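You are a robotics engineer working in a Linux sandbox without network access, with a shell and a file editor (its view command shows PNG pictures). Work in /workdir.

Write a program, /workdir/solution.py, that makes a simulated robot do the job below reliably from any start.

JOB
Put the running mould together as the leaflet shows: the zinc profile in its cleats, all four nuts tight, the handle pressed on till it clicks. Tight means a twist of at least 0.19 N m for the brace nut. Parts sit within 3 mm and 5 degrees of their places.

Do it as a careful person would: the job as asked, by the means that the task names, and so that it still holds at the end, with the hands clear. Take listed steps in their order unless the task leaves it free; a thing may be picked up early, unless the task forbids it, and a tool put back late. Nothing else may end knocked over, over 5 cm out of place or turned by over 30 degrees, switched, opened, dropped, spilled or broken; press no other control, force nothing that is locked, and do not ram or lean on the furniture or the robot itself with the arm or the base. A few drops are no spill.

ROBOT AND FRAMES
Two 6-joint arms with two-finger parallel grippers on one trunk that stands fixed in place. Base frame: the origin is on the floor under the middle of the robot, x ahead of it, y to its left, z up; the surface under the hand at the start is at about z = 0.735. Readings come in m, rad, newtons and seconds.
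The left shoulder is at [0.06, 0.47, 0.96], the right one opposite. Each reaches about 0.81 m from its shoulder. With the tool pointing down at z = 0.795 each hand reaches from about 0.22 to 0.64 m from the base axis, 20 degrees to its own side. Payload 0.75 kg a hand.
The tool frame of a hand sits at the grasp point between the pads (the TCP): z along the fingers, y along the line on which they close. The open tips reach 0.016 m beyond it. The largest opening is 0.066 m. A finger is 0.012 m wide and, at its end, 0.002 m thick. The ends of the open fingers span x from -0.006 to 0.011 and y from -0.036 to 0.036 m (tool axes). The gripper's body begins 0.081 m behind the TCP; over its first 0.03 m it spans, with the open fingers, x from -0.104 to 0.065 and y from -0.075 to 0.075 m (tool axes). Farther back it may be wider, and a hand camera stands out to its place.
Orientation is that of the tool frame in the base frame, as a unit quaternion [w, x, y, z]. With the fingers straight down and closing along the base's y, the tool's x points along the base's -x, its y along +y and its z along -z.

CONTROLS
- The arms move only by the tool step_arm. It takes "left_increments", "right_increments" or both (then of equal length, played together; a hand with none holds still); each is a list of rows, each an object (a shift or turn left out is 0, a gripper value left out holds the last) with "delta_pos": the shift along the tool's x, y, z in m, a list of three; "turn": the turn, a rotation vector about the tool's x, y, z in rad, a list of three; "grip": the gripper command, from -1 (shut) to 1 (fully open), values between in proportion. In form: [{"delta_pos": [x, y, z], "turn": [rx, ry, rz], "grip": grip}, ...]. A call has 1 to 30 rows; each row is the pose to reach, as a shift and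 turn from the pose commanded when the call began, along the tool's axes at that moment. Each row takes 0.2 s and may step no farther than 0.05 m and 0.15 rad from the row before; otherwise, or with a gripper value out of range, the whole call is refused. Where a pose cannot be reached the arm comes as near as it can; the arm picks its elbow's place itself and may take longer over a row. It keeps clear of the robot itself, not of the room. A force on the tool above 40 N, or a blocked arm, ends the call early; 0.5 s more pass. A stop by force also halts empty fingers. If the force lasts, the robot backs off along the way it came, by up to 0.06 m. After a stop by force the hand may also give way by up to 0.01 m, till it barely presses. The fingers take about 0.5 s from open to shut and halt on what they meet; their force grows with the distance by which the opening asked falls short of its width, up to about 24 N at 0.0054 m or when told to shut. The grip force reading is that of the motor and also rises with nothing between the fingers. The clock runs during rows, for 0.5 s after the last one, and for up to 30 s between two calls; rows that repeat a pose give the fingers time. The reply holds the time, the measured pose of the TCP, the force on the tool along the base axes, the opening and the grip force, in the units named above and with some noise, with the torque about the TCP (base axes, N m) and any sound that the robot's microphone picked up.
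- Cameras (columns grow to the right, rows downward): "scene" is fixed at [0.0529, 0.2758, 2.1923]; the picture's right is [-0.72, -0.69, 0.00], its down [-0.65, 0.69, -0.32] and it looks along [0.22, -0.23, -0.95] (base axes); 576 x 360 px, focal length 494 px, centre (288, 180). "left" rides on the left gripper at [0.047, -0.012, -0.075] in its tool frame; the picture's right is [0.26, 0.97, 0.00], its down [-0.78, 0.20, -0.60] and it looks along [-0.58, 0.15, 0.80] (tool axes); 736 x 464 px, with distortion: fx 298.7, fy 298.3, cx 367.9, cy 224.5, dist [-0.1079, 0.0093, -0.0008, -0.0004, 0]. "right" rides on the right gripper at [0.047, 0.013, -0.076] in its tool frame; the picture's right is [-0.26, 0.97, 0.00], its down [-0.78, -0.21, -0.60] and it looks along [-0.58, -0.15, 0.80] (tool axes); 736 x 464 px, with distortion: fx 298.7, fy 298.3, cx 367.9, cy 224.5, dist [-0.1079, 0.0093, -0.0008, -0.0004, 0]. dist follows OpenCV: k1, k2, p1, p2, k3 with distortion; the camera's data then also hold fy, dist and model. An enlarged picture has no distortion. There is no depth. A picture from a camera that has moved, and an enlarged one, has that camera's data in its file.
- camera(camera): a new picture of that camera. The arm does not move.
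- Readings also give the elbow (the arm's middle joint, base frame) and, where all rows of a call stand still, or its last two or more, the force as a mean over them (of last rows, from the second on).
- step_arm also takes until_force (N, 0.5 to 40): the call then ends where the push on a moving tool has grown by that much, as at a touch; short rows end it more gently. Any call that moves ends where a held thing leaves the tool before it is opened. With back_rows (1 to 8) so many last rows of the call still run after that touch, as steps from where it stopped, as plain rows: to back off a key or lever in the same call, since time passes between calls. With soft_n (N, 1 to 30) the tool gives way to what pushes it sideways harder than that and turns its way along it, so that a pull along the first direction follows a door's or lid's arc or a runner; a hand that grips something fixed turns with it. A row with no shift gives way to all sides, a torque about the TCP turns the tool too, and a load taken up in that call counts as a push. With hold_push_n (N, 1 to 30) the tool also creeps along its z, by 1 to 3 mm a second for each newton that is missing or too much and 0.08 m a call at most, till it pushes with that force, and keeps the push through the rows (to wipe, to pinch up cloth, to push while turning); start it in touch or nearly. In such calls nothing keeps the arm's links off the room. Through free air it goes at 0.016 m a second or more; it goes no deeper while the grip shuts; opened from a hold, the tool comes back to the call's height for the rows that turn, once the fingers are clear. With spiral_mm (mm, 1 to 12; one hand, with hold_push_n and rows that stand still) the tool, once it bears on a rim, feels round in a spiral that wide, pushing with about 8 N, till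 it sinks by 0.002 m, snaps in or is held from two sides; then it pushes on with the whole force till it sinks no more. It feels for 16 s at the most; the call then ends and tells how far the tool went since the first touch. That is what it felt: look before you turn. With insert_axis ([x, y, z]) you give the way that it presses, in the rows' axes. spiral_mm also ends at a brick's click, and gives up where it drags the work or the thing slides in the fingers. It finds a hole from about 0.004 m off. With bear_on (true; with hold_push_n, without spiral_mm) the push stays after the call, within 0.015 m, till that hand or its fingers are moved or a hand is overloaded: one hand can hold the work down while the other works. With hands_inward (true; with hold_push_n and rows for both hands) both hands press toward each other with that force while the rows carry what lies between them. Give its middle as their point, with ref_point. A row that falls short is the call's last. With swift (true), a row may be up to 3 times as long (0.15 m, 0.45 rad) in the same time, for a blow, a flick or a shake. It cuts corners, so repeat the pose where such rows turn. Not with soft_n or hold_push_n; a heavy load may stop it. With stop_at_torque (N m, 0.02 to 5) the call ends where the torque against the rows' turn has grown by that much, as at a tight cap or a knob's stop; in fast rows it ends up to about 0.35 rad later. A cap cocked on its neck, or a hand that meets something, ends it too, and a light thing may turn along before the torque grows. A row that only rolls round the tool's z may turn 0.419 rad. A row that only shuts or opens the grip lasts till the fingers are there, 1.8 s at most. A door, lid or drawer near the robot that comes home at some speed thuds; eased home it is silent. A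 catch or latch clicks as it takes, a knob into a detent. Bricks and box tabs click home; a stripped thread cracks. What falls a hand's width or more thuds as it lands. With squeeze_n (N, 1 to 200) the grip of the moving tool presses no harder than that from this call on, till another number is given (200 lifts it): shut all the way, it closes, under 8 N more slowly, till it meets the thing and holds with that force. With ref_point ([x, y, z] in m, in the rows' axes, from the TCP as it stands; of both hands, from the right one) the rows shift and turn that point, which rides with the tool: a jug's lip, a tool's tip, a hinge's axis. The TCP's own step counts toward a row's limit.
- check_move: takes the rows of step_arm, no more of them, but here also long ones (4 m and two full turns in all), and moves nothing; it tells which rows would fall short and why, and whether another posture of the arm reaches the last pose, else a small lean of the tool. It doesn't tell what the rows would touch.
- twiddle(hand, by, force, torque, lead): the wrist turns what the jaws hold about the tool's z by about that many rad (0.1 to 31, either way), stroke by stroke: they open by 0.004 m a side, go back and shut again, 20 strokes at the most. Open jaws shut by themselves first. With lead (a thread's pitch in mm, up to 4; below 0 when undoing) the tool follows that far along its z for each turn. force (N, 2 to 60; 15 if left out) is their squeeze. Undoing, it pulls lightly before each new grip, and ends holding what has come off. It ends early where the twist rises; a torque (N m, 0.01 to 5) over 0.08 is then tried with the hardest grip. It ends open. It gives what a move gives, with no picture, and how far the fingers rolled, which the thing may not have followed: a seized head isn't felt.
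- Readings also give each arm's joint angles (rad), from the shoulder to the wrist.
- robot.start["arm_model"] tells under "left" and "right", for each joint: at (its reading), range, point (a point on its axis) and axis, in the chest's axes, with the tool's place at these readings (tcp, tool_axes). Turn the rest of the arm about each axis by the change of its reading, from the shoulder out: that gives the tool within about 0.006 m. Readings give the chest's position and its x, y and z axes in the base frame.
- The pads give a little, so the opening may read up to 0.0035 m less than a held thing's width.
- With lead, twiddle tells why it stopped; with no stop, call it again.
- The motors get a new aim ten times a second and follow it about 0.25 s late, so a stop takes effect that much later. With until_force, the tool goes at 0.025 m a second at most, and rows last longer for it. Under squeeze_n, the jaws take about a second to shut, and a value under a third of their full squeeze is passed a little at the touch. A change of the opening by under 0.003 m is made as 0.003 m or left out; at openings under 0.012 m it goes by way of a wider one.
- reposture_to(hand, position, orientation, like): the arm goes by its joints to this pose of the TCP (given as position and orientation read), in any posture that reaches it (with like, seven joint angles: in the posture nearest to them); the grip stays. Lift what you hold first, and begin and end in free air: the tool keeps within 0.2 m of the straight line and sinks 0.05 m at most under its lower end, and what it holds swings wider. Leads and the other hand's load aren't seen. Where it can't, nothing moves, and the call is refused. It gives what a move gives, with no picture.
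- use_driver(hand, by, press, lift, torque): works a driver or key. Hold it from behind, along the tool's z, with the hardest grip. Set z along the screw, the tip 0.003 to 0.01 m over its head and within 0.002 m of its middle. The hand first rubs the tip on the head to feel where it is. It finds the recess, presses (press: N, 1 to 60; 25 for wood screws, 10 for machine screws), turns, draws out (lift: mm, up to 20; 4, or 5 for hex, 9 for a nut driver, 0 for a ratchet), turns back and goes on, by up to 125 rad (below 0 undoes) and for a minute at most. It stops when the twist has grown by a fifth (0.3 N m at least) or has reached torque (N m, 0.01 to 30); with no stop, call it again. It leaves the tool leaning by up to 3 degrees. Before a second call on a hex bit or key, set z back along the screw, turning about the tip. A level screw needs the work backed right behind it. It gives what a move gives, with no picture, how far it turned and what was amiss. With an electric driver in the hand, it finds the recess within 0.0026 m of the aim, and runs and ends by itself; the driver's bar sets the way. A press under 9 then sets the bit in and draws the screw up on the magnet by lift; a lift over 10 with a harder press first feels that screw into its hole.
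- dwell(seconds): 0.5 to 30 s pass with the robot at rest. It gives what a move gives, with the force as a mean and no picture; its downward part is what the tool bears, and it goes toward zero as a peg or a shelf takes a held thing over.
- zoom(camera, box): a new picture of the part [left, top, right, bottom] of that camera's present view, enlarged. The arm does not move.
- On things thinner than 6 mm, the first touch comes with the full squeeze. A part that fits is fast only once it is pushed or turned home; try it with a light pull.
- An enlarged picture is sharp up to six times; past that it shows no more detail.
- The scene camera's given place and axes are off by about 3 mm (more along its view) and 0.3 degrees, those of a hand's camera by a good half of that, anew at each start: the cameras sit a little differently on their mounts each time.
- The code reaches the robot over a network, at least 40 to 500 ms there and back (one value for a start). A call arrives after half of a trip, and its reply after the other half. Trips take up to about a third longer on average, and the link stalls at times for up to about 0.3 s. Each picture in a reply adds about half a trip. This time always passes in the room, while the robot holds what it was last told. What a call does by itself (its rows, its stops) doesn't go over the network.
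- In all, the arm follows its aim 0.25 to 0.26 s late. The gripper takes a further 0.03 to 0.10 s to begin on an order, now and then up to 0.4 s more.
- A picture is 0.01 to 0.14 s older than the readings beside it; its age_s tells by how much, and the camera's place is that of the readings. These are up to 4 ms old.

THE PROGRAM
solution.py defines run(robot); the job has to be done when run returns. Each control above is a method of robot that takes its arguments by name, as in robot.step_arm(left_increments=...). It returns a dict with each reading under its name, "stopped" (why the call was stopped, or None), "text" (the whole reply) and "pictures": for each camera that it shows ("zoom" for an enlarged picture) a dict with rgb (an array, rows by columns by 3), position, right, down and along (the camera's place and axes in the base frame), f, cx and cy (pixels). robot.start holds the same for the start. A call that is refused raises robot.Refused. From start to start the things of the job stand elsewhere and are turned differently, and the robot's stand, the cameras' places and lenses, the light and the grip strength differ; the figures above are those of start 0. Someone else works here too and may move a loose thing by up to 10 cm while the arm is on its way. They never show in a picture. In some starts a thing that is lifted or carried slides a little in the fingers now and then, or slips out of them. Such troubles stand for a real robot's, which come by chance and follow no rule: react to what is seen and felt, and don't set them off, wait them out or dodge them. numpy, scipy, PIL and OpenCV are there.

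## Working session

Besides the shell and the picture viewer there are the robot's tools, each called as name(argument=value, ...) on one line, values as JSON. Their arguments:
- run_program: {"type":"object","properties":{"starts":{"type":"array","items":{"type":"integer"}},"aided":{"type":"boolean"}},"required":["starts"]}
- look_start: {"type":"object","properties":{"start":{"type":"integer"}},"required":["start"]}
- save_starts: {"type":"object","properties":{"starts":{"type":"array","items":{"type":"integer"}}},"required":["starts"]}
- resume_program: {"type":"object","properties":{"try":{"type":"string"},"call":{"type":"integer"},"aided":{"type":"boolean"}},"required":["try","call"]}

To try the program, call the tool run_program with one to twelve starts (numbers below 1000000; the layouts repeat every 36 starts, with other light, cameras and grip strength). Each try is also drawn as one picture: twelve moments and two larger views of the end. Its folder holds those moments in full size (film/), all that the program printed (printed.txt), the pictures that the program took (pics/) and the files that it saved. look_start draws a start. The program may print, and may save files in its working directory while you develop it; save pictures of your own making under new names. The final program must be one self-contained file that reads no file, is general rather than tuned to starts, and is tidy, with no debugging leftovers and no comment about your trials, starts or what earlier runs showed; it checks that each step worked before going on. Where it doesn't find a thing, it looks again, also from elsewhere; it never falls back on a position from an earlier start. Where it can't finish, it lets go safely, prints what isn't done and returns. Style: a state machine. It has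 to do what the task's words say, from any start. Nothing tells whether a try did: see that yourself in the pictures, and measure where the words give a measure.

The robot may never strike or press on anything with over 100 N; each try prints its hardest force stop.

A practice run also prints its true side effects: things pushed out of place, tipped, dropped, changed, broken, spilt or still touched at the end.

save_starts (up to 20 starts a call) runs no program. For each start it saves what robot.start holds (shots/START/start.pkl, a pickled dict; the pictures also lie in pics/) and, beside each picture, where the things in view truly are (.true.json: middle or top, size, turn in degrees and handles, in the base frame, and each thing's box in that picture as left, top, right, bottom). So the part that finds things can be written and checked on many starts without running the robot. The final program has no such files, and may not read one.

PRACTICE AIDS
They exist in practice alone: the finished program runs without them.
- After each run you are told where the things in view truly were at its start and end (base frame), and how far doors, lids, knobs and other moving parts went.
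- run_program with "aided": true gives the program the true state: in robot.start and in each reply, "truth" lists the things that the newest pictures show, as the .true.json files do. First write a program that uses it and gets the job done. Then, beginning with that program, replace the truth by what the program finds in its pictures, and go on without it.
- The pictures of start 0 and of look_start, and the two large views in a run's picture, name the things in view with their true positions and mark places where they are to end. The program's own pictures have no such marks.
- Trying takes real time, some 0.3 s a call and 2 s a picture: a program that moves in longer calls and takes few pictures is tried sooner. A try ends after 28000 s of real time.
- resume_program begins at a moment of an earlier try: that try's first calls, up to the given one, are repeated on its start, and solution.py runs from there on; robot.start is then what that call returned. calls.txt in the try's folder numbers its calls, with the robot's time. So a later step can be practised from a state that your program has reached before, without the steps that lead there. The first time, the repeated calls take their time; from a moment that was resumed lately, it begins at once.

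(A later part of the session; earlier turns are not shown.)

```bash
cd /workdir && cat src/c_picture.py src/d_scene.py src/e_arm.py
```

```text
# ---------------------------------------------------------------- pictures

GAMMA = 1.2


class Picture:
    """A hand camera's picture with its lens. Its pose rides on the camera's estimate until it is pinned."""

    def __init__(self, data, arm):
        self.rgb, self.arm = np.asarray(data['rgb']), arm
        self.size = np.array(self.rgb.shape[1::-1])
        self.focal = np.array([data['f'], data.get('fy', data['f'])])
        self.centre = np.array([data['cx'], data['cy']]) - 0.5
        self.lens = np.array(data.get('dist', np.zeros(5)), float)
        u, _, vt = np.linalg.svd(np.array([data['right'], data['down'], data['along']], float).T)
        self.mount = inv(arm.reading @ shift(arm.lens_place)) @ pose(u @ vt, data['position'])
        self.anchor, self.blurred, self.blockers = arm.camera, {}, None

    @property
    def pose(self):
        return self.anchor.world @ self.mount

    def pin(self, node):
        """Ties the picture to a thing that stays put, so that it can be used after the arms have moved on."""
        self.blockers = [body for arm in self.arm.scene.arms for body in arm.bodies()]
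        self.anchor, self.mount = node, inv(node.world) @ self.pose
        return self

    def pixels(self, points):
        """Pixels of points that are given in the camera's frame."""
        x, y = (points[..., k] / np.maximum(points[..., 2], 1e-4) for k in (0, 1))
        if self.lens.any():
            k1, k2, p1, p2, _ = self.lens
            r2 = np.minimum(x * x + y * y, 4.0)
            gain = 1 + k1 * r2 + k2 * r2 * r2
            x, y = (x * gain + 2 * p1 * x * y + p2 * (r2 + 2 * x * x), y * gain + p1 * (r2 + 2 * y * y) + 2 * p2 * x * y)
        return np.stack([x, y], -1) * self.focal + self.centre

    def project(self, points):
        return self.pixels(carry(inv(self.pose), points))

    def rays(self, uv):
        uv = np.atleast_2d(np.asarray(uv, float))
        points = np.c_[(uv - self.centre) / self.focal, np.ones(len(uv))]
        for _ in range(12 if self.lens.any() else 0):
            points[:, :2] += (uv - self.pixels(points)) / self.focal
        return unit(points) @ self.pose[:3, :3].T

    def inside(self, uv, margin=3):
        return np.all((uv > margin) & (uv < self.size - 1 - margin), -1)

    def sample(self, uv, blur=0.7):
        """Colours, lifted a little off black, at a two-dimensional array of pixels."""
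        if blur not in self.blurred:
            self.blurred[blur] = cv2.GaussianBlur(self.rgb.astype(np.float32), (0, 0), blur) + 12
        return cv2.remap(self.blurred[blur], uv.astype(np.float32), None, cv2.INTER_LINEAR,
                         borderMode=cv2.BORDER_REPLICATE)


def cast(bodies, origin, rays):
    """Distance, expected log colour and body number of the first piece that each ray meets."""
    depth, owner = np.full(len(rays), np.inf), np.full(len(rays), -1)
    colour = np.zeros((len(rays), 3))
    for number, (solids, T) in enumerate(bodies):
        start, ways = carry(inv(T), origin), rays @ T[:3, :3]
        for solid in solids:
            to = solid.centre - start
            near = np.flatnonzero(to @ to - np.maximum(ways @ to, 0) ** 2 < solid.radius ** 2)
            if len(near):
                t, normal = solid.hit(start, ways[near])
                first = t < depth[near]
                light = 0.55 + 0.45 * np.maximum(normal[first] @ T[2, :3], -0.5)
                k = near[first]
                depth[k], owner[k], colour[k] = t[first], number, np.outer(light, COLOURS[solid.stuff])
    return depth, np.log(colour + 12), owner


def tinted(step):
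    """A step in log colour, with its hue counting for more than its brightness."""
    return 2.0 * step - 1.3 * step.mean(-1, keepdims=True)


def likeness(step, expected):
    """A colour step's part along the expected one. As light and shade are unsure, reversed brightness counts too."""
    reversed_ = expected - 2 * expected.mean(-1, keepdims=True)
    return np.maximum(np.sum(step * expected, -1), 0.55 * np.sum(step * reversed_, -1))


class Outline:
    """Points on the visible edges of a body, with the step in colour that is expected across each."""

    def __init__(self, picture, body, others, most=260):
        solids, T = body
        self.picture, camera = picture, picture.pose
        view = inv(camera) @ T
        eye = inv(view)[:, 3]
        ends = []
        for solid in solids:
            front = solid.faces @ eye > 0
            if not solid.backdrop:
                ends.append(solid.ends[np.where(solid.sharp, front.any(1), front[:, 0] != front[:, 1])])
        a, b = np.concatenate(ends).transpose(1, 0, 2)
        count = np.clip(norm(b - a) / norm(eye[:3] - (a + b) / 2) * picture.focal[0] / 3 + 0.7, 1, 600).astype(int)
        edge = np.repeat(np.arange(len(a)), count)
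        share = (np.arange(len(edge)) - np.repeat(np.cumsum(count) - count, count) + 0.5) / count[edge]
        self.points, self.along = a[edge] + (b - a)[edge] * share[:, None], unit(b - a)[edge]
        self.step = np.zeros_like(self.points)
        seen = carry(view, self.points)
        self.keep((seen[:, 2] > 0.02) & picture.inside(picture.pixels(seen), 5), 3 * most)
        self.hidden = 1.0
        if len(self):
            uv, across = self.place(T)
            to = carry(T, self.points) - camera[:3, 3]
            rays = np.concatenate([unit(to), picture.rays(uv - 0.8 * across), picture.rays(uv + 0.8 * across)])
            depth, colour, owner = (v.reshape((3, len(self)) + v.shape[1:])
                                    for v in cast([body] + others, camera[:3, 3], rays))
            self.step = tinted(colour[2] - colour[1])
            self.hidden = np.mean((owner[0] > 0) & (depth[0] < norm(to) - 1 * MM))
            self.keep((depth[0] > norm(to) - 0.4 * MM) & (depth[1:].min(0) > norm(to) - 10 * MM)
                      & np.isfinite(depth[1:]).all(0) & (norm(self.step) > 0.12), most)

    def __len__(self):
        return len(self.points)

    def keep(self, mask, most):
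        k = np.flatnonzero(mask)
        if len(k) > most:
            k = k[np.linspace(0, len(k) - 1, most).astype(int)]
        self.points, self.along, self.step = self.points[k], self.along[k], self.step[k]

    def place(self, T):
        """Pixels of the points, and the directions across the edges, for one or many poses of the body."""
        view = inv(self.picture.pose) @ T
        uv = self.picture.pixels(carry(view, self.points))
        tangent = unit(self.picture.pixels(carry(view, self.points + 1e-5 * self.along)) - uv)
        return uv, tangent[..., ::-1] * (-1, 1)

    def scores(self, poses, gap):
        """How well each pose of the body agrees with the picture, looking gap pixels to both sides of the edges."""
        blur, scores = max(0.7, 2 ** np.floor(np.log2(gap / 2))), []
        for first in range(0, len(poses), 1000):
            uv, across = self.place(poses[first:first + 1000])
            step = tinted(np.log(self.picture.sample(uv + gap * across, blur) / self.picture.sample(uv - gap * across, blur)))
            agreement = likeness(step, unit(self.step)) / (norm(step) + 0.25)
            scores.append(np.mean(agreement * self.picture.inside(uv), -1))
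        return np.concatenate(scores)

    def slopes(self, T):
        """Pixels that each point moves across its edge for a nudge of the body."""
        uv, across = self.place(T)
        points = carry(T, self.points)
        g = np.sum((self.picture.project(points + 1e-6 * np.eye(3)[:, None]) - uv) * across, -1).T / 1e-6
        return np.c_[g, np.cross(points - T[:3, 3], g)]

    def match(self, T, reach):
        """How many pixels across its edge each point is seen, and how clearly."""
        uv, across = self.place(T)
        line = self.picture.sample(uv[:, None] + np.arange(-reach - 2, reach + 3)[:, None] * across[:, None])
        line = (line / line.mean(1, keepdims=True)) ** GAMMA / GAMMA
        response = likeness(tinted(line[:, 2:] - line[:, :-2]) / 2, unit(self.step)[:, None])
        steps, middle = np.arange(-reach, reach + 1), response[:, 1:-1]
        peak = (middle >= response[:, :-2]) & (middle >= response[:, 2:])
        k = np.where(peak, np.sqrt(np.maximum(middle, 0)) * np.exp(-0.6 * (steps / reach) ** 2), -1).argmax(1)
        rows = np.arange(len(k))
        a, b, c = (response[rows, k + i] for i in range(3))
        found = steps[k] + np.clip(0.5 * (a - c) / np.minimum(a - 2 * b + c, -1e-9), -0.5, 0.5)
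        return found, np.where(peak[rows, k], np.clip((b - 0.012) / 0.04, 0, 1), 0)


# ---------------------------------------------------------------- the estimate of the scene

def twist_block(T, axes, about):
    """The nudge at the point 'about' that follows from a nudge of T along the given axes."""
    return np.block([[axes, np.cross(axes.T, about - T[:3, 3]).T], [np.zeros((3, 3)), axes]])


class Node:
    """A frame whose pose in its parent's frame is uncertain."""

    def __init__(self, scene, parent, local, spread):
        self.scene, self.span = scene, scene.enrol(self, 6)
        self.attach(parent, local, spread)

    def attach(self, parent, local, spread):
        self.parent, self.local = parent, local
        self.scene.fade(self.span, 0, spread)

    def loosen(self, spread, pivot=None):
        """Allows for a chance shift, and a chance turn about the pivot (in the parent's frame)."""
        root = twist_block(self.local if pivot is None else shift(pivot), np.eye(3), self.local[:3, 3]) * spread
        self.scene.covariance[self.span, self.span] += root @ root.T

    @property
    def world(self):
        return self.local if self.parent is None else self.parent.world @ self.local

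    @property
    def place(self):
        return self.world[:3, 3]

    def twists(self, about):
        if self.parent is None:
            matrix, axes = np.zeros((6, len(self.scene.covariance))), np.eye(3)
        else:
            matrix, axes = self.parent.twists(about), self.parent.world[:3, :3]
        matrix[:, self.span] = twist_block(self.world, axes, about)
        return matrix

    def correct(self, x):
        self.local = nudged(self.local, x)


class Part(Node):
    """A thing on the table. Round parts have their axis along z."""

    def __init__(self, scene, name, kind, solids):
        super().__init__(scene, None, pose(), np.zeros(6))
        self.name, self.kind, self.solids = name, kind, solids
        self.round = kind in ('pillar', 'nut', 'handle')
        self.corners = np.concatenate([solid.corners for solid in solids if not solid.backdrop])
        self.middle = (self.corners.min(0) + self.corners.max(0)) / 2
        self.radius = norm(self.corners - self.middle).max()
        self.known, self.step, self.ferried = False, None, 0

    @property
    def centre(self):
        return carry(self.world, self.middle)

    @property
    def body(self):
        return self.solids, self.world


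class Scene:
    """All uncertain frames and their joint covariance."""

    def __init__(self):
        self.members, self.parts, self.arms = [], [], []
        self.covariance = np.zeros((0, 0))
        self.random = np.random.default_rng(0)

    def enrol(self, member, size):
        self.members.append(member)
        self.covariance = np.pad(self.covariance, (0, size))
        return slice(len(self.covariance) - size, len(self.covariance))

    def add(self, name, kind, solids):
        self.parts.append(Part(self, name, kind, solids))
        return self.parts[-1]

    def named(self, name):
        return next(part for part in self.parts if part.name == name)

    def fade(self, span, kept, spread):
        self.covariance[span] *= kept
        self.covariance[:, span] *= kept
        self.covariance[span, span] += (1 - kept ** 2) * np.diag(spread ** 2)

    def correct(self, x):
        for member in self.members:
            if x[member.span].any():
                member.correct(x[member.span])

    def bodies(self, picture, without=None):
        """All that may show in the picture."""
        parts = [part.body for part in self.parts if part.known and part is not without]
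        return parts + (picture.blockers or [body for arm in self.arms for body in arm.bodies()])

    def doubt(self, node, base, about):
        """Root of the covariance of the node's pose against the base's, and the gain that maps it to all states."""
        relative = node.twists(about) - base.twists(about)
        root = np.linalg.cholesky(relative @ self.covariance @ relative.T + 1e-12 * np.eye(6))
        return root, np.linalg.solve(root, relative @ self.covariance).T

    def fit(self, picture, part, least=0.45):
        """Corrects the estimate by the part's edges. Gives their share that was found, or None if it is out of view."""
        outline = Outline(picture, part.body, self.bodies(picture, part))
        if len(outline) < 12:
            return None
        root, gain = self.doubt(part, picture.anchor, part.place)
        u = self.search(outline, part.world, root)
        self.correct(gain @ u)
        share, information = 0.0, None
        for attempt, reach in enumerate((5, 3, 3)):
            if attempt == 1 or (attempt == 0 and norm(outline.slopes(part.world) @ root @ u) > 2 * len(outline) ** 0.5):
                outline = Outline(picture, part.body, self.bodies(picture, part))
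            if len(outline) < 12:
                share = None
                break
            step, information, share = self.refine(outline, part.world, root, u, reach)
            self.correct(gain @ step)
            u = u + step
        if share is None or share < least or norm(u) > 7:
            self.correct(-gain @ u)
            return share and min(share, least / 2)
        self.covariance -= gain @ (np.eye(6) - np.linalg.inv(information)) @ gain.T
        return share

    def search(self, outline, T, root):
        """The best-scoring correction, in standard deviations, from ever narrower random trials."""
        slopes = outline.slopes(T) @ root
        mean, cloud = np.zeros(6), np.eye(6) * 1.5
        for _ in range(9):
            width = np.sqrt(np.mean(np.sum((slopes @ cloud) ** 2, 1)))
            if width < 1.5:
                break
            trials = mean + self.random.standard_normal((400, 6)) @ cloud.T
            trials[0] = mean
            scores = outline.scores(nudged(T, trials @ root.T), np.clip(width / 3, 1.5, 12))
            best = trials[np.argsort(0.002 * np.sum(trials ** 2, 1) - scores)[:24]]
            weights = np.linspace(1, 0.05, len(best)) ** 2
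            mean = np.average(best, 0, weights)
            cloud = np.linalg.cholesky(1.2 * np.cov(best.T, aweights=weights) + 0.05 * cloud @ cloud.T)
        return mean

    @staticmethod
    def refine(outline, T, root, u, reach):
        """A robust least-squares step from u, the information that it rests on, and the share of edge that agrees."""
        found, clear = outline.match(T, reach)
        slopes = outline.slopes(T)
        noise = np.hypot(0.3, 0.15 * MM * norm(slopes[:, :3]))
        slopes, step = slopes @ root, np.zeros(6)
        for width in np.linspace(reach / 2, 0, 7):
            agreeing = clear / (1 + ((found - slopes @ step) / np.maximum(width, 2.5 * noise)) ** 2) ** 2
            weights = agreeing / noise ** 2 / max(2, agreeing.sum() / 20)
            information = np.eye(6) + (slopes.T * weights) @ slopes
            step = np.linalg.solve(information, (slopes.T * weights) @ found - u)
        return step, information, np.mean(clear * (np.abs(found - slopes @ step) < np.maximum(1.2, 3 * noise)))

    def absorb(self, picture):
        """Fits every known part to the picture, the best-anchored first. Gives the share of edge found for each."""
        eye = picture.pose[:3, 3]
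        parts = sorted((part for part in self.parts if part.known),
                       key=lambda part: (part.kind != 'board', -part.radius / norm(part.centre - eye)))
        return {part: self.fit(picture, part) for part in parts}


# ---------------------------------------------------------------- the arms

LINKS = np.array([(0, 0, 0), (0, 0, 0), (0.06, 0, 0.3), (0, 0, 0.3), (0, 0, 0), (0, 0, 0)])
WRIST_TO_TOOL = 0.1997
LOWEST = np.array([-0.9, -1.6, 0.55, -2.4, -1.7, -2.85])
HIGHEST = np.array([1.9, 1.1, 2.9, 2.4, 2.1, 2.85])
STRAIGHT = 0.25  # the wrist does no work while it is bent by less than this
HOME = np.array([0.0, -0.25, 1.8, 0.0, 1.55, 0.0])
SAG = np.array([0.5, 26, 5, 0, 1, 0]) * 1e-3  # a joint rests within its FRICTION of this far from its aim
FRICTION = np.array([2.5, 21.5, 4, 1, 1, 2]) * 1e-3
LEARN = 0.4
DOWN = spin(Y, np.pi)
OPEN = 0.066


class Arm:
    """An arm: its kinematics with the errors learnt so far, and moves that allow for its joints' friction."""

    def __init__(self, rig, scene, side):
        self.rig, self.scene, self.side = rig, scene, side
        start, sign = rig.robot.start, 1 if side == 'right' else -1
        self.shoulder = np.array(start['chest position']) + (0.06, -0.47 * sign, 0)
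        self.axes = np.array([sign * Z, Y, Y, sign * Z, Y, sign * Z])
        self.errors = np.zeros(9)
        self.span = scene.enrol(self, 9)
        scene.fade(self.span, 0, np.r_[np.array([0.6, 0.5, 0.6, 2, 2.2, 3]) * DEG, np.full(3, 3.5 * MM)])
        self.hand = Node(scene, self, pose(), sigmas(0.5, 0.12))
        self.q = None
        self.read(start)
        self.lens_place = carry(inv(self.reading), start['pictures'][side]['position'])
        self.camera = Node(scene, self.hand, shift(self.lens_place), sigmas(1.8, 0.3))
        self.view = Picture(start['pictures'][side], self)
        self.aim, self.synced = self.q.copy(), False
        self.sag = SAG
        self.load = None
        scene.arms.append(self)

    def frames(self, q):
        """The frames of the six joints and of the tool, without the errors."""
        frames = [shift(self.shoulder)]
        for k in range(6):
            frames.append(frames[-1] @ shift(LINKS[k]) @ spin(self.axes[k], q[..., k]))
        return frames[1:] + [frames[-1] @ shift(WRIST_TO_TOOL * Z)]

    def solve(self, T, like=None):
        """Joint angles for a pose of the tool, without the errors; NaN beyond reach.

        The wrist bends the same way as in the joint angles 'like', or else the way that suits best.
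        """
        wrist = T[..., :3, 3] - T[..., :3, 2] * WRIST_TO_TOOL - self.shoulder
        upper, fore, kink = norm(LINKS[2]), norm(LINKS[3]), np.arctan2(LINKS[2, 0], LINKS[2, 2])
        cosine = (norm(wrist) ** 2 - upper ** 2 - fore ** 2) / (2 * upper * fore)
        bend = np.arccos(np.clip(cosine, -1, 1))
        swing = np.arctan2(wrist[..., 1], wrist[..., 0])
        pitch = (np.arctan2(norm(wrist[..., :2]), wrist[..., 2]) - kink
                 - np.arctan2(fore * np.sin(bend), upper + fore * np.cos(bend)))
        rest = inv(spin(Z, swing) @ spin(Y, pitch + bend + kink)) @ T
        sign = self.axes[0, 2]
        q = np.stack([sign * swing, pitch, bend + kink, sign * np.arctan2(rest[..., 1, 2], rest[..., 0, 2]),
                      np.arccos(np.clip(rest[..., 2, 2], -1, 1)), sign * np.arctan2(rest[..., 2, 1], -rest[..., 2, 0])], -1)
        q = np.where(np.abs(cosine)[..., None] > 1, np.nan, q)
        flipped = q * (1, 1, 1, 1, -1, 1) - np.pi * np.sign(q) * (0, 0, 0, 1, 0, 1)
        flip = self.margin(q) < np.minimum(self.margin(flipped), 0.3) if like is None else like[..., 4] < 0
        return np.where(np.asarray(flip)[..., None], flipped, q)

    def tool_at(self, q):
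        return shift(self.errors[6:]) @ self.frames(q + self.errors[:6])[-1] @ self.hand.local

    def joints_for(self, T, like=None):
        return self.solve(shift(-self.errors[6:]) @ T @ inv(self.hand.local), like) - self.errors[:6]

    @staticmethod
    def margin(q):
        """How far the joints are from their limits; negative beyond them."""
        limits = np.minimum(q - LOWEST, HIGHEST - q).min(-1)
        return np.nan_to_num(np.minimum(limits, np.abs(q[..., 4]) - STRAIGHT), nan=-1.0)

    def read(self, reply):
        w, x, y, z = reply[self.side + '_orientation']
        self.reading = pose(Rotation.from_quat([x, y, z, w]).as_matrix(), reply[self.side + '_position'])
        self.width, self.squeeze = reply[self.side + '_width'], reply[self.side + '_grasp_force']
        self.force, self.moment = np.array(reply[self.side + '_wrist_force']), np.array(reply[self.side + '_moment'])
        rough = np.delete(reply[self.side + '_joint angles'], 2)
        q = self.solve(self.reading, rough)
        q = q if np.all(np.abs(q - rough) < 0.05) else rough
        if self.q is not None:
            kept = np.exp(-np.sum(np.maximum(np.abs(q - self.q) - 0.002, 0)) / 1.2)
            self.scene.fade(self.hand.span, kept, sigmas(0.5, 0.12))
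            self.hand.local = nudged(pose(), kept * offset(pose(), self.hand.local))
        self.q = q
        self.remainder = inv(self.frames(q)[-1]) @ self.reading
        self.correct(np.zeros(9))

    def correct(self, x):
        self.errors = self.errors + x
        self.joints = shift(self.errors[6:]) @ np.array(self.frames(self.q + self.errors[:6]))
        self.world = self.joints[-1] @ self.remainder

    def twists(self, about):
        axes = np.einsum('kij,kj->ki', self.joints[:6, :3, :3], self.axes)
        matrix = np.zeros((6, len(self.scene.covariance)))
        matrix[:, self.span] = np.c_[np.c_[np.cross(axes, about - self.joints[:6, :3, 3]), axes].T, np.eye(6)[:, :3]]
        return matrix

    @property
    def tool(self):
        return self.hand.world

    def bodies(self):
        tool = self.tool
        fingers = [(FINGERS[side], tool @ shift(side * self.width / 2 * Y)) for side in (-1, 1)]
        return fingers + [(PALM, tool), ([FOREARM], self.joints[2])]

    def send(self, aims, width=None, **options):
        """Commands these joint angles, a row for each."""
        for first in range(0, len(aims), 30):
            chunk = np.array(aims[first:first + 30])
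            steps = inv(self.frames(self.aim)[-1]) @ self.frames(chunk)[-1]
            rows = [{'delta_pos': step[:3, 3].tolist(), 'turn': turn_of(step).tolist()} for step in steps]
            if width is not None:
                for row in rows:
                    row['grip'] = float(np.clip(2 * width / OPEN - 1, -1, 1))
            reply = self.rig.call('step_arm', **{self.side + '_increments': rows}, **options)
            self.aim = chunk[-1]
            if reply['stopped']:
                self.lose_aim()
                break
        return reply

    def lose_aim(self):
        self.aim, self.synced = self.q - SAG, False

    def sync(self):
        """Makes the commanded pose known again. The hand has to be in free air."""
        if not self.synced:
            aim = np.clip(self.q - SAG - FRICTION, LOWEST - 0.1, HIGHEST + 0.05)
            T = self.frames(aim)[-1]
            self.rig.call('reposture_to', hand=self.side, position=T[:3, 3].tolist(),
                          orientation=np.roll(Rotation.from_matrix(T[:3, :3]).as_quat(), 1).tolist(),
                          like=np.insert(aim, 2, 0).tolist())
            self.aim, self.synced = aim, True

    def paced(self, aims, pace):
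        """The same way from the present aim, in rows of at most pace metres."""
        rows, last = [], self.aim
        for aim in aims:
            trace = self.frames(last + np.linspace(0, 1, 9)[:, None] * (aim - last))[-1]
            steps = offset(trace[:-1], trace[1:])
            count = int(np.ceil(8 * max(norm(steps[:, :3]).max() / pace, norm(steps[:, 3:]).max() / 0.13, 1e-3)))
            rows += [last + (aim - last) * (k + 1) / count for k in range(count)]
            last = aim
        return rows

    def follow(self, path, pace=0.04, width=None, **options):
        """Goes through these joint angles, each commanded beyond by what its friction will hold back."""
        aims, last, resting = [], self.q, self.q
        lag = np.clip(self.q - self.aim, self.sag - FRICTION, self.sag + FRICTION)
        for q in path:
            moving = np.abs(q - resting) > 8e-4
            before, lag = lag, np.where(moving, self.sag - np.sign(q - resting) * FRICTION, lag)
            aims += [last - lag, q - lag] if np.abs(lag - before).max() > 0.01 else [q - lag]
            last, resting = q, np.where(moving, q, resting)
        aims = self.paced(aims, pace)
        return self.send(aims + aims[-1:], width, **options)

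    def glide(self, goal, pace=0.01, width=None, **options):
        """Takes the tool along a straight line to the goal."""
        whole = offset(self.tool, goal)
        count = int(np.ceil(norm(whole[:3]) / pace + 1e-6))
        path = self.joints_for(nudged(self.tool, np.outer(np.arange(1, count + 1) / count, whole)), self.q)
        if self.margin(path[-1]) < -0.15 or np.isnan(path).any():
            raise Failed('out of the %s hand\'s reach' % self.side)
        return self.follow(path, 2 * pace, width, **options)

    def edge(self, goal, point, free=True):
        """One small step that brings a point of the tool's frame to where the goal puts it, by the surest joints.

        In free air the joints' sag is learnt from how far they went.
        """
        here = carry(self.tool, point)
        weights = 1 / sigmas((0.25, 0.25, 0.6), (0.5, 0.5, 0.2))
        wanted = np.r_[carry(goal, point) - here, offset(self.tool, goal)[3:]] * weights
        slopes = self.twists(here)[:, self.span][:, :6] * weights[:, None]
        choices = []
        for shoulder, elbow in itertools.product((0, 1), (0, 1)):
            used = slopes * (1, shoulder, elbow, 1, 1, 1)
            change = np.linalg.solve(used.T @ used + np.eye(6) / 0.025 ** 2, used.T @ wanted)
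            reverses = change[1] * (self.q - self.aim - self.sag)[1] > 0
            choices.append((np.sum((used @ change - wanted) ** 2) + 0.5 * shoulder + 2.5 * elbow + 5 * reverses, change))
        change = min(choices, key=lambda choice: choice[0])[1]
        way = np.sign(change) * (np.abs(change) > np.array([0.6, 0.5, 1, 1, 1, 1.5]) * 1e-3)
        aim = np.where(way, self.q + change - self.sag + way * FRICTION, self.aim)
        if not self.send(self.paced([aim], 0.015))['stopped'] and free:
            lag = self.q - self.aim
            self.sag = self.sag + LEARN * np.abs(way) * np.clip(lag - self.sag + way * FRICTION, -0.01, 0.01)

    def settle(self, goal, point, within, tries=8):
        """Edges until a point of the tool's frame is where the goal puts it. Gives the miss, with height counting less."""
        for attempt in range(tries + 1):
            miss = norm((carry(goal, point) - carry(self.tool, point)) * (1, 1, 0.4))
            if attempt == tries or (miss < within and norm(offset(self.tool, goal)[3:] * (1, 1, 2.5)) < 1 * DEG):
                return miss
            self.edge(goal, point)

    def grip(self, width, **options):
        return self.send([self.aim] * 3, width, **options)


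class Rig:
    """The robot with both arms; every reply updates their readings."""

    def __init__(self, robot, scene):
        self.robot, self.heard = robot, ''
        self.left, self.right = self.arms = [Arm(self, scene, side) for side in ('left', 'right')]

    def call(self, control, **arguments):
        reply = getattr(self.robot, control)(**arguments)
        for arm in self.arms:
            if arm.side + '_position' in reply:
                arm.read(reply)
        return reply

    def other(self, arm):
        return self.left if arm is self.right else self.right

    def photograph(self, arm):
        return Picture(self.call('camera', camera=arm.side)['pictures'][arm.side], arm)

    def enlarge(self, arm, point, radius):
        """An enlarged picture of what lies within the radius of the point."""
        view = arm.view
        half = view.size * np.clip(radius * view.focal[1] / norm(point - arm.camera.place) / view.size[1], 0.085, 0.49)
        middle = np.clip(view.project(point), half, view.size - half)
        area = np.r_[middle - half, middle + half].astype(int).tolist()
        return Picture(self.call('zoom', camera=arm.side, box=area)['pictures']['zoom'], arm)
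```

```bash
cd /workdir && cat src/f_space.py src/g_eyes.py
```

```text
# ---------------------------------------------------------------- free space and paths

def skin(solids, spacing):
    """Points on the pieces' surfaces, about spacing mm apart."""
    points = []
    for a, b, c in np.concatenate([solid.triangles for solid in solids]):
        steps = np.linspace(0, 1, int(max(norm(b - a), norm(c - a)) / (spacing * MM) * 1.5) + 2)
        u, v = (w.reshape(-1, 1) for w in np.meshgrid(steps, steps))
        points.append((a + u * (b - a) + v * (c - a))[(u + v)[:, 0] < 1.001])
    points = np.concatenate([solid.corners for solid in solids] + points)
    return points[np.unique(np.round(points / (spacing * MM)), axis=0, return_index=True)[1]]


FINGER_SKIN = {side: np.concatenate([skin(FINGERS[side][:1], 5), skin(FINGERS[side][1:], 10)]) for side in (-1, 1)}
PALM_SKIN = np.concatenate([skin(PALM[:2] + [CAMERA_CASE], 11), skin(PALM[2:], 30)])
FOREARM_SKIN = skin([FOREARM], 35)
TRUNK = ([box((-300, 110), (-330, 330), (0, 1000), 'black', True)], pose())


def gaps(points, bodies, standing=True, far=0.04):
    """Least distance, up to 'far', of each set of points from the bodies. Standing bodies reach down to the floor."""
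    flat = points.reshape(-1, 3)
    gap = np.full(len(flat), far)

    def beyond(subset, corners):
        low, high = corners.min(0) - standing * Z, corners.max(0)
        distance = np.maximum(low - flat[subset], flat[subset] - high).max(1)
        return subset[distance < gap[subset]], distance[distance < gap[subset]]

    for solids, T in bodies:
        pieces = [carry(T, solid.corners) for solid in solids]
        top = max(corners[:, 2].max() for corners in pieces)
        near = beyond(np.flatnonzero(flat[:, 2] < top + far), np.concatenate(pieces))[0]
        for solid, corners in zip(solids, pieces):
            subset, distance = beyond(near, corners)
            if len(subset):
                planes = solid.planes @ inv(T)
                planes = planes[(planes[:, 2] > -0.3) | (not standing)]
                distance = np.maximum(distance, (flat[subset] @ planes[:, :3].T + planes[:, 3]).max(1))
                gap[subset] = np.minimum(gap[subset], distance)
    return gap.reshape(points.shape[:-1]).min(-1)


class Space:
    """Tells where a hand has room, and takes it there."""

    def __init__(self, rig, scene):
        self.rig, self.scene = rig, scene
        self.fixtures = [TRUNK]

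    def obstacles(self, without=()):
        return self.fixtures + [part.body for part in self.scene.parts if part.known and part not in without
                                and not any(part is arm.load for arm in self.rig.arms)]

    def room(self, arm, q, width, obstacles, load=None):
        """The arm's least distance from the obstacles at each of these sets of joint angles."""
        fingers = np.concatenate([FINGER_SKIN[side] + side * width / 2 * Y for side in (-1, 1)])
        fingers = fingers if load is None else np.concatenate([fingers, load])
        result = []
        for first in range(0, len(q), 200):
            some = q[first:first + 200]
            tool, forearm = arm.tool_at(some), arm.frames(some)[2]
            bulk = np.concatenate([carry(tool, PALM_SKIN), carry(forearm, FOREARM_SKIN)], 1)
            result.append(np.minimum(gaps(carry(tool, fingers), obstacles), gaps(bulk, obstacles) - 5 * MM))
        return np.concatenate(result) if result else np.zeros(0)

    def apart(self, arm, q, other_q=None):
        """The arm's least distance from the other arm at each of these sets of joint angles."""
        other = self.rig.other(arm)
        other_q = other.q if other_q is None else other_q
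        tool = other.tool_at(other_q)
        bodies = [(FINGERS[side], tool @ shift(side * OPEN / 2 * Y)) for side in (-1, 1)]
        bodies += [(PALM + [CAMERA_CASE], tool), ([FOREARM], other.frames(other_q)[2])]
        bodies += [(other.load.solids, tool @ other.load.local)] if other.load else []
        points = np.concatenate([PALM_SKIN] + [FINGER_SKIN[side][::4] + side * OPEN / 2 * Y for side in (-1, 1)])
        points = np.concatenate([carry(arm.tool_at(q), points), carry(arm.frames(q)[2], FOREARM_SKIN)], 1)
        return gaps(points, bodies, standing=False)

    @staticmethod
    def raised(arm, q, rise):
        """Joint angles that lift the tool by rise, and draw it towards the shoulder as far as the reach demands."""
        T = shift(rise * Z) @ arm.tool_at(q)
        inward = unit((arm.shoulder - T[:3, 3] + T[:3, 2] * WRIST_TO_TOOL) * (1, 1, 0))
        q = arm.joints_for(shift(np.outer(np.arange(0, 0.2, 0.002), inward)) @ T, q)
        q = q[np.argmax(np.nan_to_num(q[:, 2]) >= LOWEST[2])]
        return np.clip(q, LOWEST - 0.05, HIGHEST + 0.05)

    @staticmethod
    def bridged(stops):
        """The same stops, with two more wherever the wrist passes through straight, so that it does so alone."""
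        result = stops[:1]
        for a, b in zip(stops, stops[1:]):
            if a[4] * b[4] < 0:
                middle = a + (b - a) * a[4] / (a[4] - b[4])
                result += [middle + np.sign(end[4]) * STRAIGHT * np.eye(6)[4] for end in (a, b)]
            result.append(b)
        return np.array(result)

    def route(self, arm, goal):
        """The lowest way to these joint angles that is well clear of everything."""
        ends = arm.tool_at(np.array([arm.q, goal]))
        load = carry(arm.load.local, skin(arm.load.solids, 10)) if arm.load else None
        obstacles, best = self.obstacles(), (-np.inf, None)
        for height in (None, 0.88, 0.93, 0.98, 1.03, 1.08):
            stops = [] if height is None else [self.raised(arm, q, max(height - T[2, 3], 0)) for q, T in zip((arm.q, goal), ends)]
            if np.isnan(stops).any():
                continue
            stops = self.bridged([arm.q] + stops + [goal])
            way = np.concatenate([np.linspace(a, b, int(np.abs(b - a).max() / 0.04) + 2) for a, b in zip(stops, stops[1:])])
            room = np.minimum(self.room(arm, way, arm.width, obstacles, load), self.apart(arm, way))
            strayed = norm(arm.tool_at(way)[:, None, :2, 3] - ends[:, :2, 3])
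            wanted = np.clip(np.minimum(room[[0, -1]] + 0.3 * strayed - 2 * MM, 0.022).min(1), -1, 1)
            best = max(best, ((room - wanted).min(), list(stops[1:])), key=lambda choice: choice[0])
            if best[0] >= 0:
                break
        if best[0] < -0.014:
            raise Failed('no free way for the %s hand' % arm.side)
        return best[1]

    def travel(self, arm, goal, width=None):
        """Takes the hand through free air to these joint angles."""
        for _ in range(3):
            arm.sync()
            arm.sag = SAG
            reply = arm.follow(self.route(arm, goal), 0.025 if arm.load else 0.04, width)
            if not reply['stopped'] and np.abs(arm.q - goal).max() < 0.06:
                return
            arm.synced = False
            if arm.load and arm.width < 0.4 * MM:
                break
        raise Failed('the %s hand did not get to its place' % arm.side)


# ---------------------------------------------------------------- looking

BOARD_TOP = 0.744
BOARD_HALF = np.array([0.1795, 0.45])
START_PLACES = {'slipper': (-5.5, 70, 0, 0), 'stock': (89.6, -251, 0, 0), 'zinc': (4.6, -295.7, 0, 0),
                'long brace': (94.6, 300.5, 8, 91), 'short brace': (34.6, 300.5, 8, 88)}
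SURVEY = [((20, 220), 0.47, 10, 35, 0), ((-90, 70), 0.34, 15, 10, 15), ((130, 110), 0.36, 35, -30, -10),
          ((130, 400), 0.33, 25, 50, 0), ((-90, 430), 0.30, 0, -25, 15), ((-110, 260), 0.30, 5, 85, -15),
          ((120, 270), 0.28, 45, 0, 12), ((-20, 90), 0.30, 25, -70, 0)]


def attitude(bearing, tilt, lean=0.0):
    """The tool turned to a bearing, then tilted with its camera underneath, then leant sideways."""
    return spin(Z, bearing) @ spin(Y, -np.asarray(tilt)) @ spin(X, lean) @ DOWN


class Eyes:
    """Points the hand cameras, and keeps the scene up to date with what they see."""

    def __init__(self, rig, scene, space):
        self.rig, self.scene, self.space = rig, scene, space
        self.board = scene.parts[0]

    def viewpoint(self, arm, point, distance, slant, bearing, lean=0.0, sight=13 * DEG, clear=None):
        """Joint angles for a view of the point that is as near to the one described as reach and room allow.

        The line of sight slants from the vertical, and passes the fingers at the angle 'sight' to the tool's axis.
        With 'clear', nothing farther than that from the point may block it.
        """
        scale, tilted, turned = combinations((1, 0.85, 0.7, 1.2, 1.45), np.arange(-30, 31, 10) * DEG, np.arange(-90, 91, 15) * DEG)
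        radial = np.arctan2(*(point - arm.shoulder)[1::-1])
        T = attitude(radial + bearing + turned, slant - sight + tilted, lean)
        T = shift(point) @ T @ shift(-arm.lens_place - np.outer(scale * distance, (-np.sin(sight), 0, np.cos(sight))))
        q = arm.joints_for(T)
        usable = arm.margin(q) > 0.08
        if clear is not None:
            ways = unit(carry(T, arm.lens_place) - point)
            bodies = self.space.obstacles() + self.rig.other(arm).bodies()
            for start in point + 0.008 * np.array([X, -X, Y, -Y]):
                usable &= [np.isinf(cast(bodies, start + clear * way, way[None])[0][0]) if ok else False
                           for way, ok in zip(ways, usable)]
        order = np.argsort(2 * np.abs(np.log(scale)) + 2 * np.abs(tilted) + 1.5 * np.abs(turned) + 0.5 * (q[:, 4] < 0))
        q, obstacles = q[order[usable[order]]], self.space.obstacles()
        for first in range(0, len(q), 12):
            some = q[first:first + 12]
            free = np.minimum(self.space.room(arm, some, OPEN, obstacles), self.space.apart(arm, some)) > 0.025
            if free.any():
                return some[free][0]
        return None

    def look(self, arm, point=None, radius=0.03):
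        """Fits the scene to a new picture, enlarged if a point is given. Gives the share of edge found for each part."""
        return self.scene.absorb(self.rig.photograph(arm) if point is None else self.rig.enlarge(arm, point, radius))

    def find_board(self, picture):
        """Slides a drawing of the board and its large parts over the picture until their colours agree."""
        board, camera = self.board, picture.pose[:3, 3]
        board.local, board.known = shift((0.45, 0, BOARD_TOP)), True
        grid = combinations(np.arange(-0.19, 0.25, 0.012), np.arange(-0.52, 0.52, 0.012), [0]).T
        rays = unit(carry(board.world, grid) - camera)
        depth, colour, _ = cast([part.body for part in self.scene.parts if part.known], camera, rays)
        met = np.isfinite(depth)
        points, colour = carry(inv(board.world), camera + rays[met] * depth[met, None]), tinted(colour[met])
        x, y, yaw = combinations(np.arange(0.25, 0.66, 0.012), np.arange(-0.24, 0.25, 0.012), np.array([-12, -6, 0, 6, 12]) * DEG)
        poses = shift(np.c_[x, y, np.full(len(x), BOARD_TOP)]) @ spin(Z, yaw)
        cells = combinations(np.arange(2, picture.size[0], 4), np.arange(2, picture.size[1], 4)).T
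        free = np.isinf(cast(picture.arm.bodies(), camera, picture.rays(cells))[0]).reshape(picture.size // 4).T
        scores = []
        for some in np.array_split(poses, 40):
            uv = picture.pixels(carry(inv(picture.pose) @ some, points))
            weight = cv2.remap(free.astype(np.float32), (uv / 4).astype(np.float32), None, cv2.INTER_NEAREST)[..., None]
            seen, expected = (v - np.sum(v * weight, 1, keepdims=True) / (weight.sum(1, keepdims=True) + 1)
                              for v in (tinted(np.log(picture.sample(uv, 2))), colour))
            both, first, second = (np.sum(v * weight, (1, 2)) for v in (seen * expected, seen ** 2, expected ** 2))
            scores.append(both / np.sqrt(first * second + 1e3))
        board.attach(None, poses[np.argmax(np.concatenate(scores))], sigmas((25, 25, 1), (0.02, 0.02, 3)))
        return self.scene.fit(picture, board, least=0.4)

    def ground(self, points):
        """Height of the board or the table under these points."""
        local = carry(inv(self.board.world), points)
        return self.board.place[2] - 9 * MM * np.any(np.abs(local[..., :2]) > BOARD_HALF, -1)

    def rested(self, part, T):
        """These poses of a part, lowered or raised until it lies on the board or the table."""
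        corners = carry(T, part.corners)
        return shift(np.multiply.outer((self.ground(corners) - corners[..., 2]).max(-1), Z)) @ T

    def settled(self, part, T):
        """The pose that a part comes to rest in when it is let go in pose T."""
        if angle_between(T[:3, 2], Z) < 45 * DEG:
            T = pose(rotation(np.cross(T[:3, 2], Z)) @ T[:3, :3], T[:3, 3])
        return self.rested(part, T)

    def lay(self, part, T, spread):
        part.attach(self.board, inv(self.board.world) @ T, spread)
        part.known = True

    def colour_votes(self, pictures, points):
        """How clearly the pictures show each small part's colour at these points, and how many show them at all."""
        votes, views = np.zeros((3, len(points))), np.zeros(len(points))
        for picture in pictures:
            eye, bodies = picture.pose[:3, 3], self.scene.bodies(picture)
            uv, to = picture.project(points), points - eye
            k = np.flatnonzero(picture.inside(uv) & (angle_between(to, picture.pose[:3, 2]) < 1.1) & (norm(to) < 0.7))
            k = k[cast(bodies, eye, unit(to[k]))[0] > norm(to[k])]
            grid = combinations(np.arange(10, picture.size[0], 30), np.arange(10, picture.size[1], 30)).T
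            bare = np.abs(cast(bodies, eye, picture.rays(grid))[1] - np.log(np.add(COLOURS['board'], 12))).max(1) < 0.01
            if len(k) and bare.sum() > 5:
                colour = np.log(picture.sample(uv[None, k], 1)[0] / np.median(picture.sample(grid[None, bare], 1)[0], 0))
                red, blue = colour[:, 0] - colour[:, 1], colour[:, 2] - colour[:, 1]
                warmth, handle = red + 0.4 * blue, np.clip((red - 0.55) / 0.15, 0, 1)
                votes[:, k] += [np.clip((-warmth - 0.05) / 0.05, 0, 1),
                                np.clip((warmth - 0.07) / 0.06, 0, 1) * (1 - handle) * (blue < -0.5 * red), handle]
                views[k] += 1
        return dict(zip(('nut', 'pillar', 'handle'), votes / (views + 0.6))), views

    def candidates(self, pictures):
        """Spots where small parts may lie, the likeliest first, and the points of the table that no picture shows."""
        xs, ys = np.arange(-0.2, 0.27, 0.004), np.arange(-0.54, 0.54, 0.004)
        points = carry(self.board.world, combinations(xs, ys, [0]).T)
        points[:, 2] = self.ground(points) + 10 * MM
        votes, views = self.colour_votes(pictures, points)
        spots = []
        for kind, vote in votes.items():
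            vote = cv2.GaussianBlur(vote.reshape(len(xs), len(ys)), (0, 0), 1.3).ravel()
            while vote.max() > 0.15 and len(spots) < 60:
                peak, distance = vote.max(), norm(points[:, :2] - points[vote.argmax(), :2])
                blob = (distance < (0.045 if kind == 'pillar' else 0.018)) & (vote > 0.75 * peak)
                spot = np.average(points[blob], 0, vote[blob])
                spots.append((peak, kind, spot))
                vote[(distance < 0.02) | blob | (norm(points - spot) < 0.02)] = 0
        return [(kind, spot) for _, kind, spot in sorted(spots, key=lambda entry: -entry[0])], points[views == 0]

    def recognise(self, part, pictures, spot):
        """Finds how a round part lies near the spot. Tries its usual posture first, then all the others."""
        usual = [(81, a) for a in range(0, 360, 15)] if part.kind == 'handle' else [(0, 0)]
        every = [(tilt, a) for tilt in range(0, 91 if part.kind == 'pillar' else 181, 15)
                 for a in np.linspace(0, 360, int(23 * np.sin(tilt * DEG)) + 1, endpoint=False)]
        reach = 0.021 if part.kind == 'pillar' else 0.015
        moves = shift(spot + combinations(*[np.arange(-reach, reach + MM, 0.003)] * 2, [0]).T)
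        best = (0, None)
        for postures, enough in ((usual, 0.72), (every, 0.5)):
            ranked = []
            for tilt, bearing in postures:
                poses = self.rested(part, moves @ spin(Z, bearing * DEG) @ spin(Y, tilt * DEG) @ shift(-part.middle))
                scores = np.zeros(len(poses))
                for picture in pictures:
                    outline = Outline(picture, (part.solids, poses[len(poses) // 2]), self.scene.bodies(picture, part), 70)
                    if len(outline) > 11:
                        scores += outline.scores(poses, 2 * MM * picture.focal[0] / norm(spot - picture.pose[:3, 3]))
                ranked.append((scores.max(), poses[scores.argmax()]))
            for _, T in sorted(ranked, key=lambda entry: -entry[0])[:5]:
                for spread in (sigmas((2, 2, 1), 5), sigmas(1, 3)):
                    self.lay(part, T, spread)
                    shares = [self.scene.fit(picture, part, least=0.3) for picture in pictures]
                    T = part.world
                best = max(best, (np.mean([s for s in shares if s is not None] or [0]), T), key=lambda entry: entry[0])
            if best[0] > enough:
                self.lay(part, best[1], sigmas(1, 2))
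                return best[0]
        part.known = False
        return 0

    def slide_to_fit(self, part, picture, T, reach, turn):
        """Finds a large part that stands as in pose T, but up to reach away and turned by up to turn."""
        step = max(0.005, part.radius / 25)
        outline = Outline(picture, (part.solids, T), self.scene.bodies(picture, part), 110)
        if len(outline) < 25:
            return False
        x, y, yaw = combinations(*[np.arange(-reach, reach + MM, step)] * 2, np.arange(-turn, turn + MM, 5 * DEG))
        centre = carry(T, part.middle)
        poses = shift(centre + np.c_[x, y, 0 * x]) @ spin(Z, yaw) @ shift(-centre) @ T
        scores = outline.scores(poses, max(2, step * picture.focal[0] / norm(centre - picture.pose[:3, 3])))
        before, best = (part.parent, part.local, part.known), (0.55, None)
        for _ in range(4):
            k = scores.argmax()
            self.lay(part, poses[k], sigmas((4, 4, 0.1), (0.05, 0.05, 2.5)))
            best = max(best, (self.scene.fit(picture, part) or 0, part.world), key=lambda entry: entry[0])
            scores[(np.hypot(x - x[k], y - y[k]) < 3 * step) & (np.abs(yaw - yaw[k]) < 12 * DEG)] = -1
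        if best[1] is None:
            part.attach(*before[:2], sigmas((3, 3, 0.1), (0.05, 0.05, 2)))
            part.known = before[2]
        else:
            self.lay(part, best[1], sigmas((2, 2, 0.1), (0.05, 0.05, 1)))
        return best[1] is not None

    def survey(self):
        """Looks over the table with both hands, which also teaches the scene the arms' errors."""
        for name, (x, y, z, yaw) in START_PLACES.items():
            part = next(part for part in self.scene.parts if part.name == name)
            part.attach(self.board, shift(np.array([x, y, z]) * MM) @ spin(Z, yaw * DEG), sigmas((2, 2, 0.05), (0.03, 1 if name == 'zinc' else 0.03, 1.5)))
            part.known = True
        pictures = []
        for arm in self.rig.arms:
            self.space.travel(arm, HOME, OPEN)
        for arm in self.rig.arms:
            side = 1 if arm.side == 'left' else -1
            if not self.board.known:
                self.space.travel(arm, self.viewpoint(arm, np.array([0.43, side * 0.12, BOARD_TOP]), 0.5, 10 * DEG, side * 35 * DEG, sight=22 * DEG))
                pictures.append(self.rig.photograph(arm))
                self.find_board(pictures[-1])
                self.scene.absorb(pictures[-1])
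            for (x, y), distance, tilt, bearing, lean in SURVEY:
                point = carry(self.board.world, np.array([x, side * y, 0]) * MM)
                q = self.viewpoint(arm, point, distance, tilt * DEG, side * bearing * DEG, side * lean * DEG, 22 * DEG)
                if q is not None:
                    self.space.travel(arm, q)
                    pictures.append(self.rig.photograph(arm))
                    self.scene.absorb(pictures[-1])
                    pictures[-1].pin(self.board)
            self.space.travel(arm, HOME)
        return pictures
```

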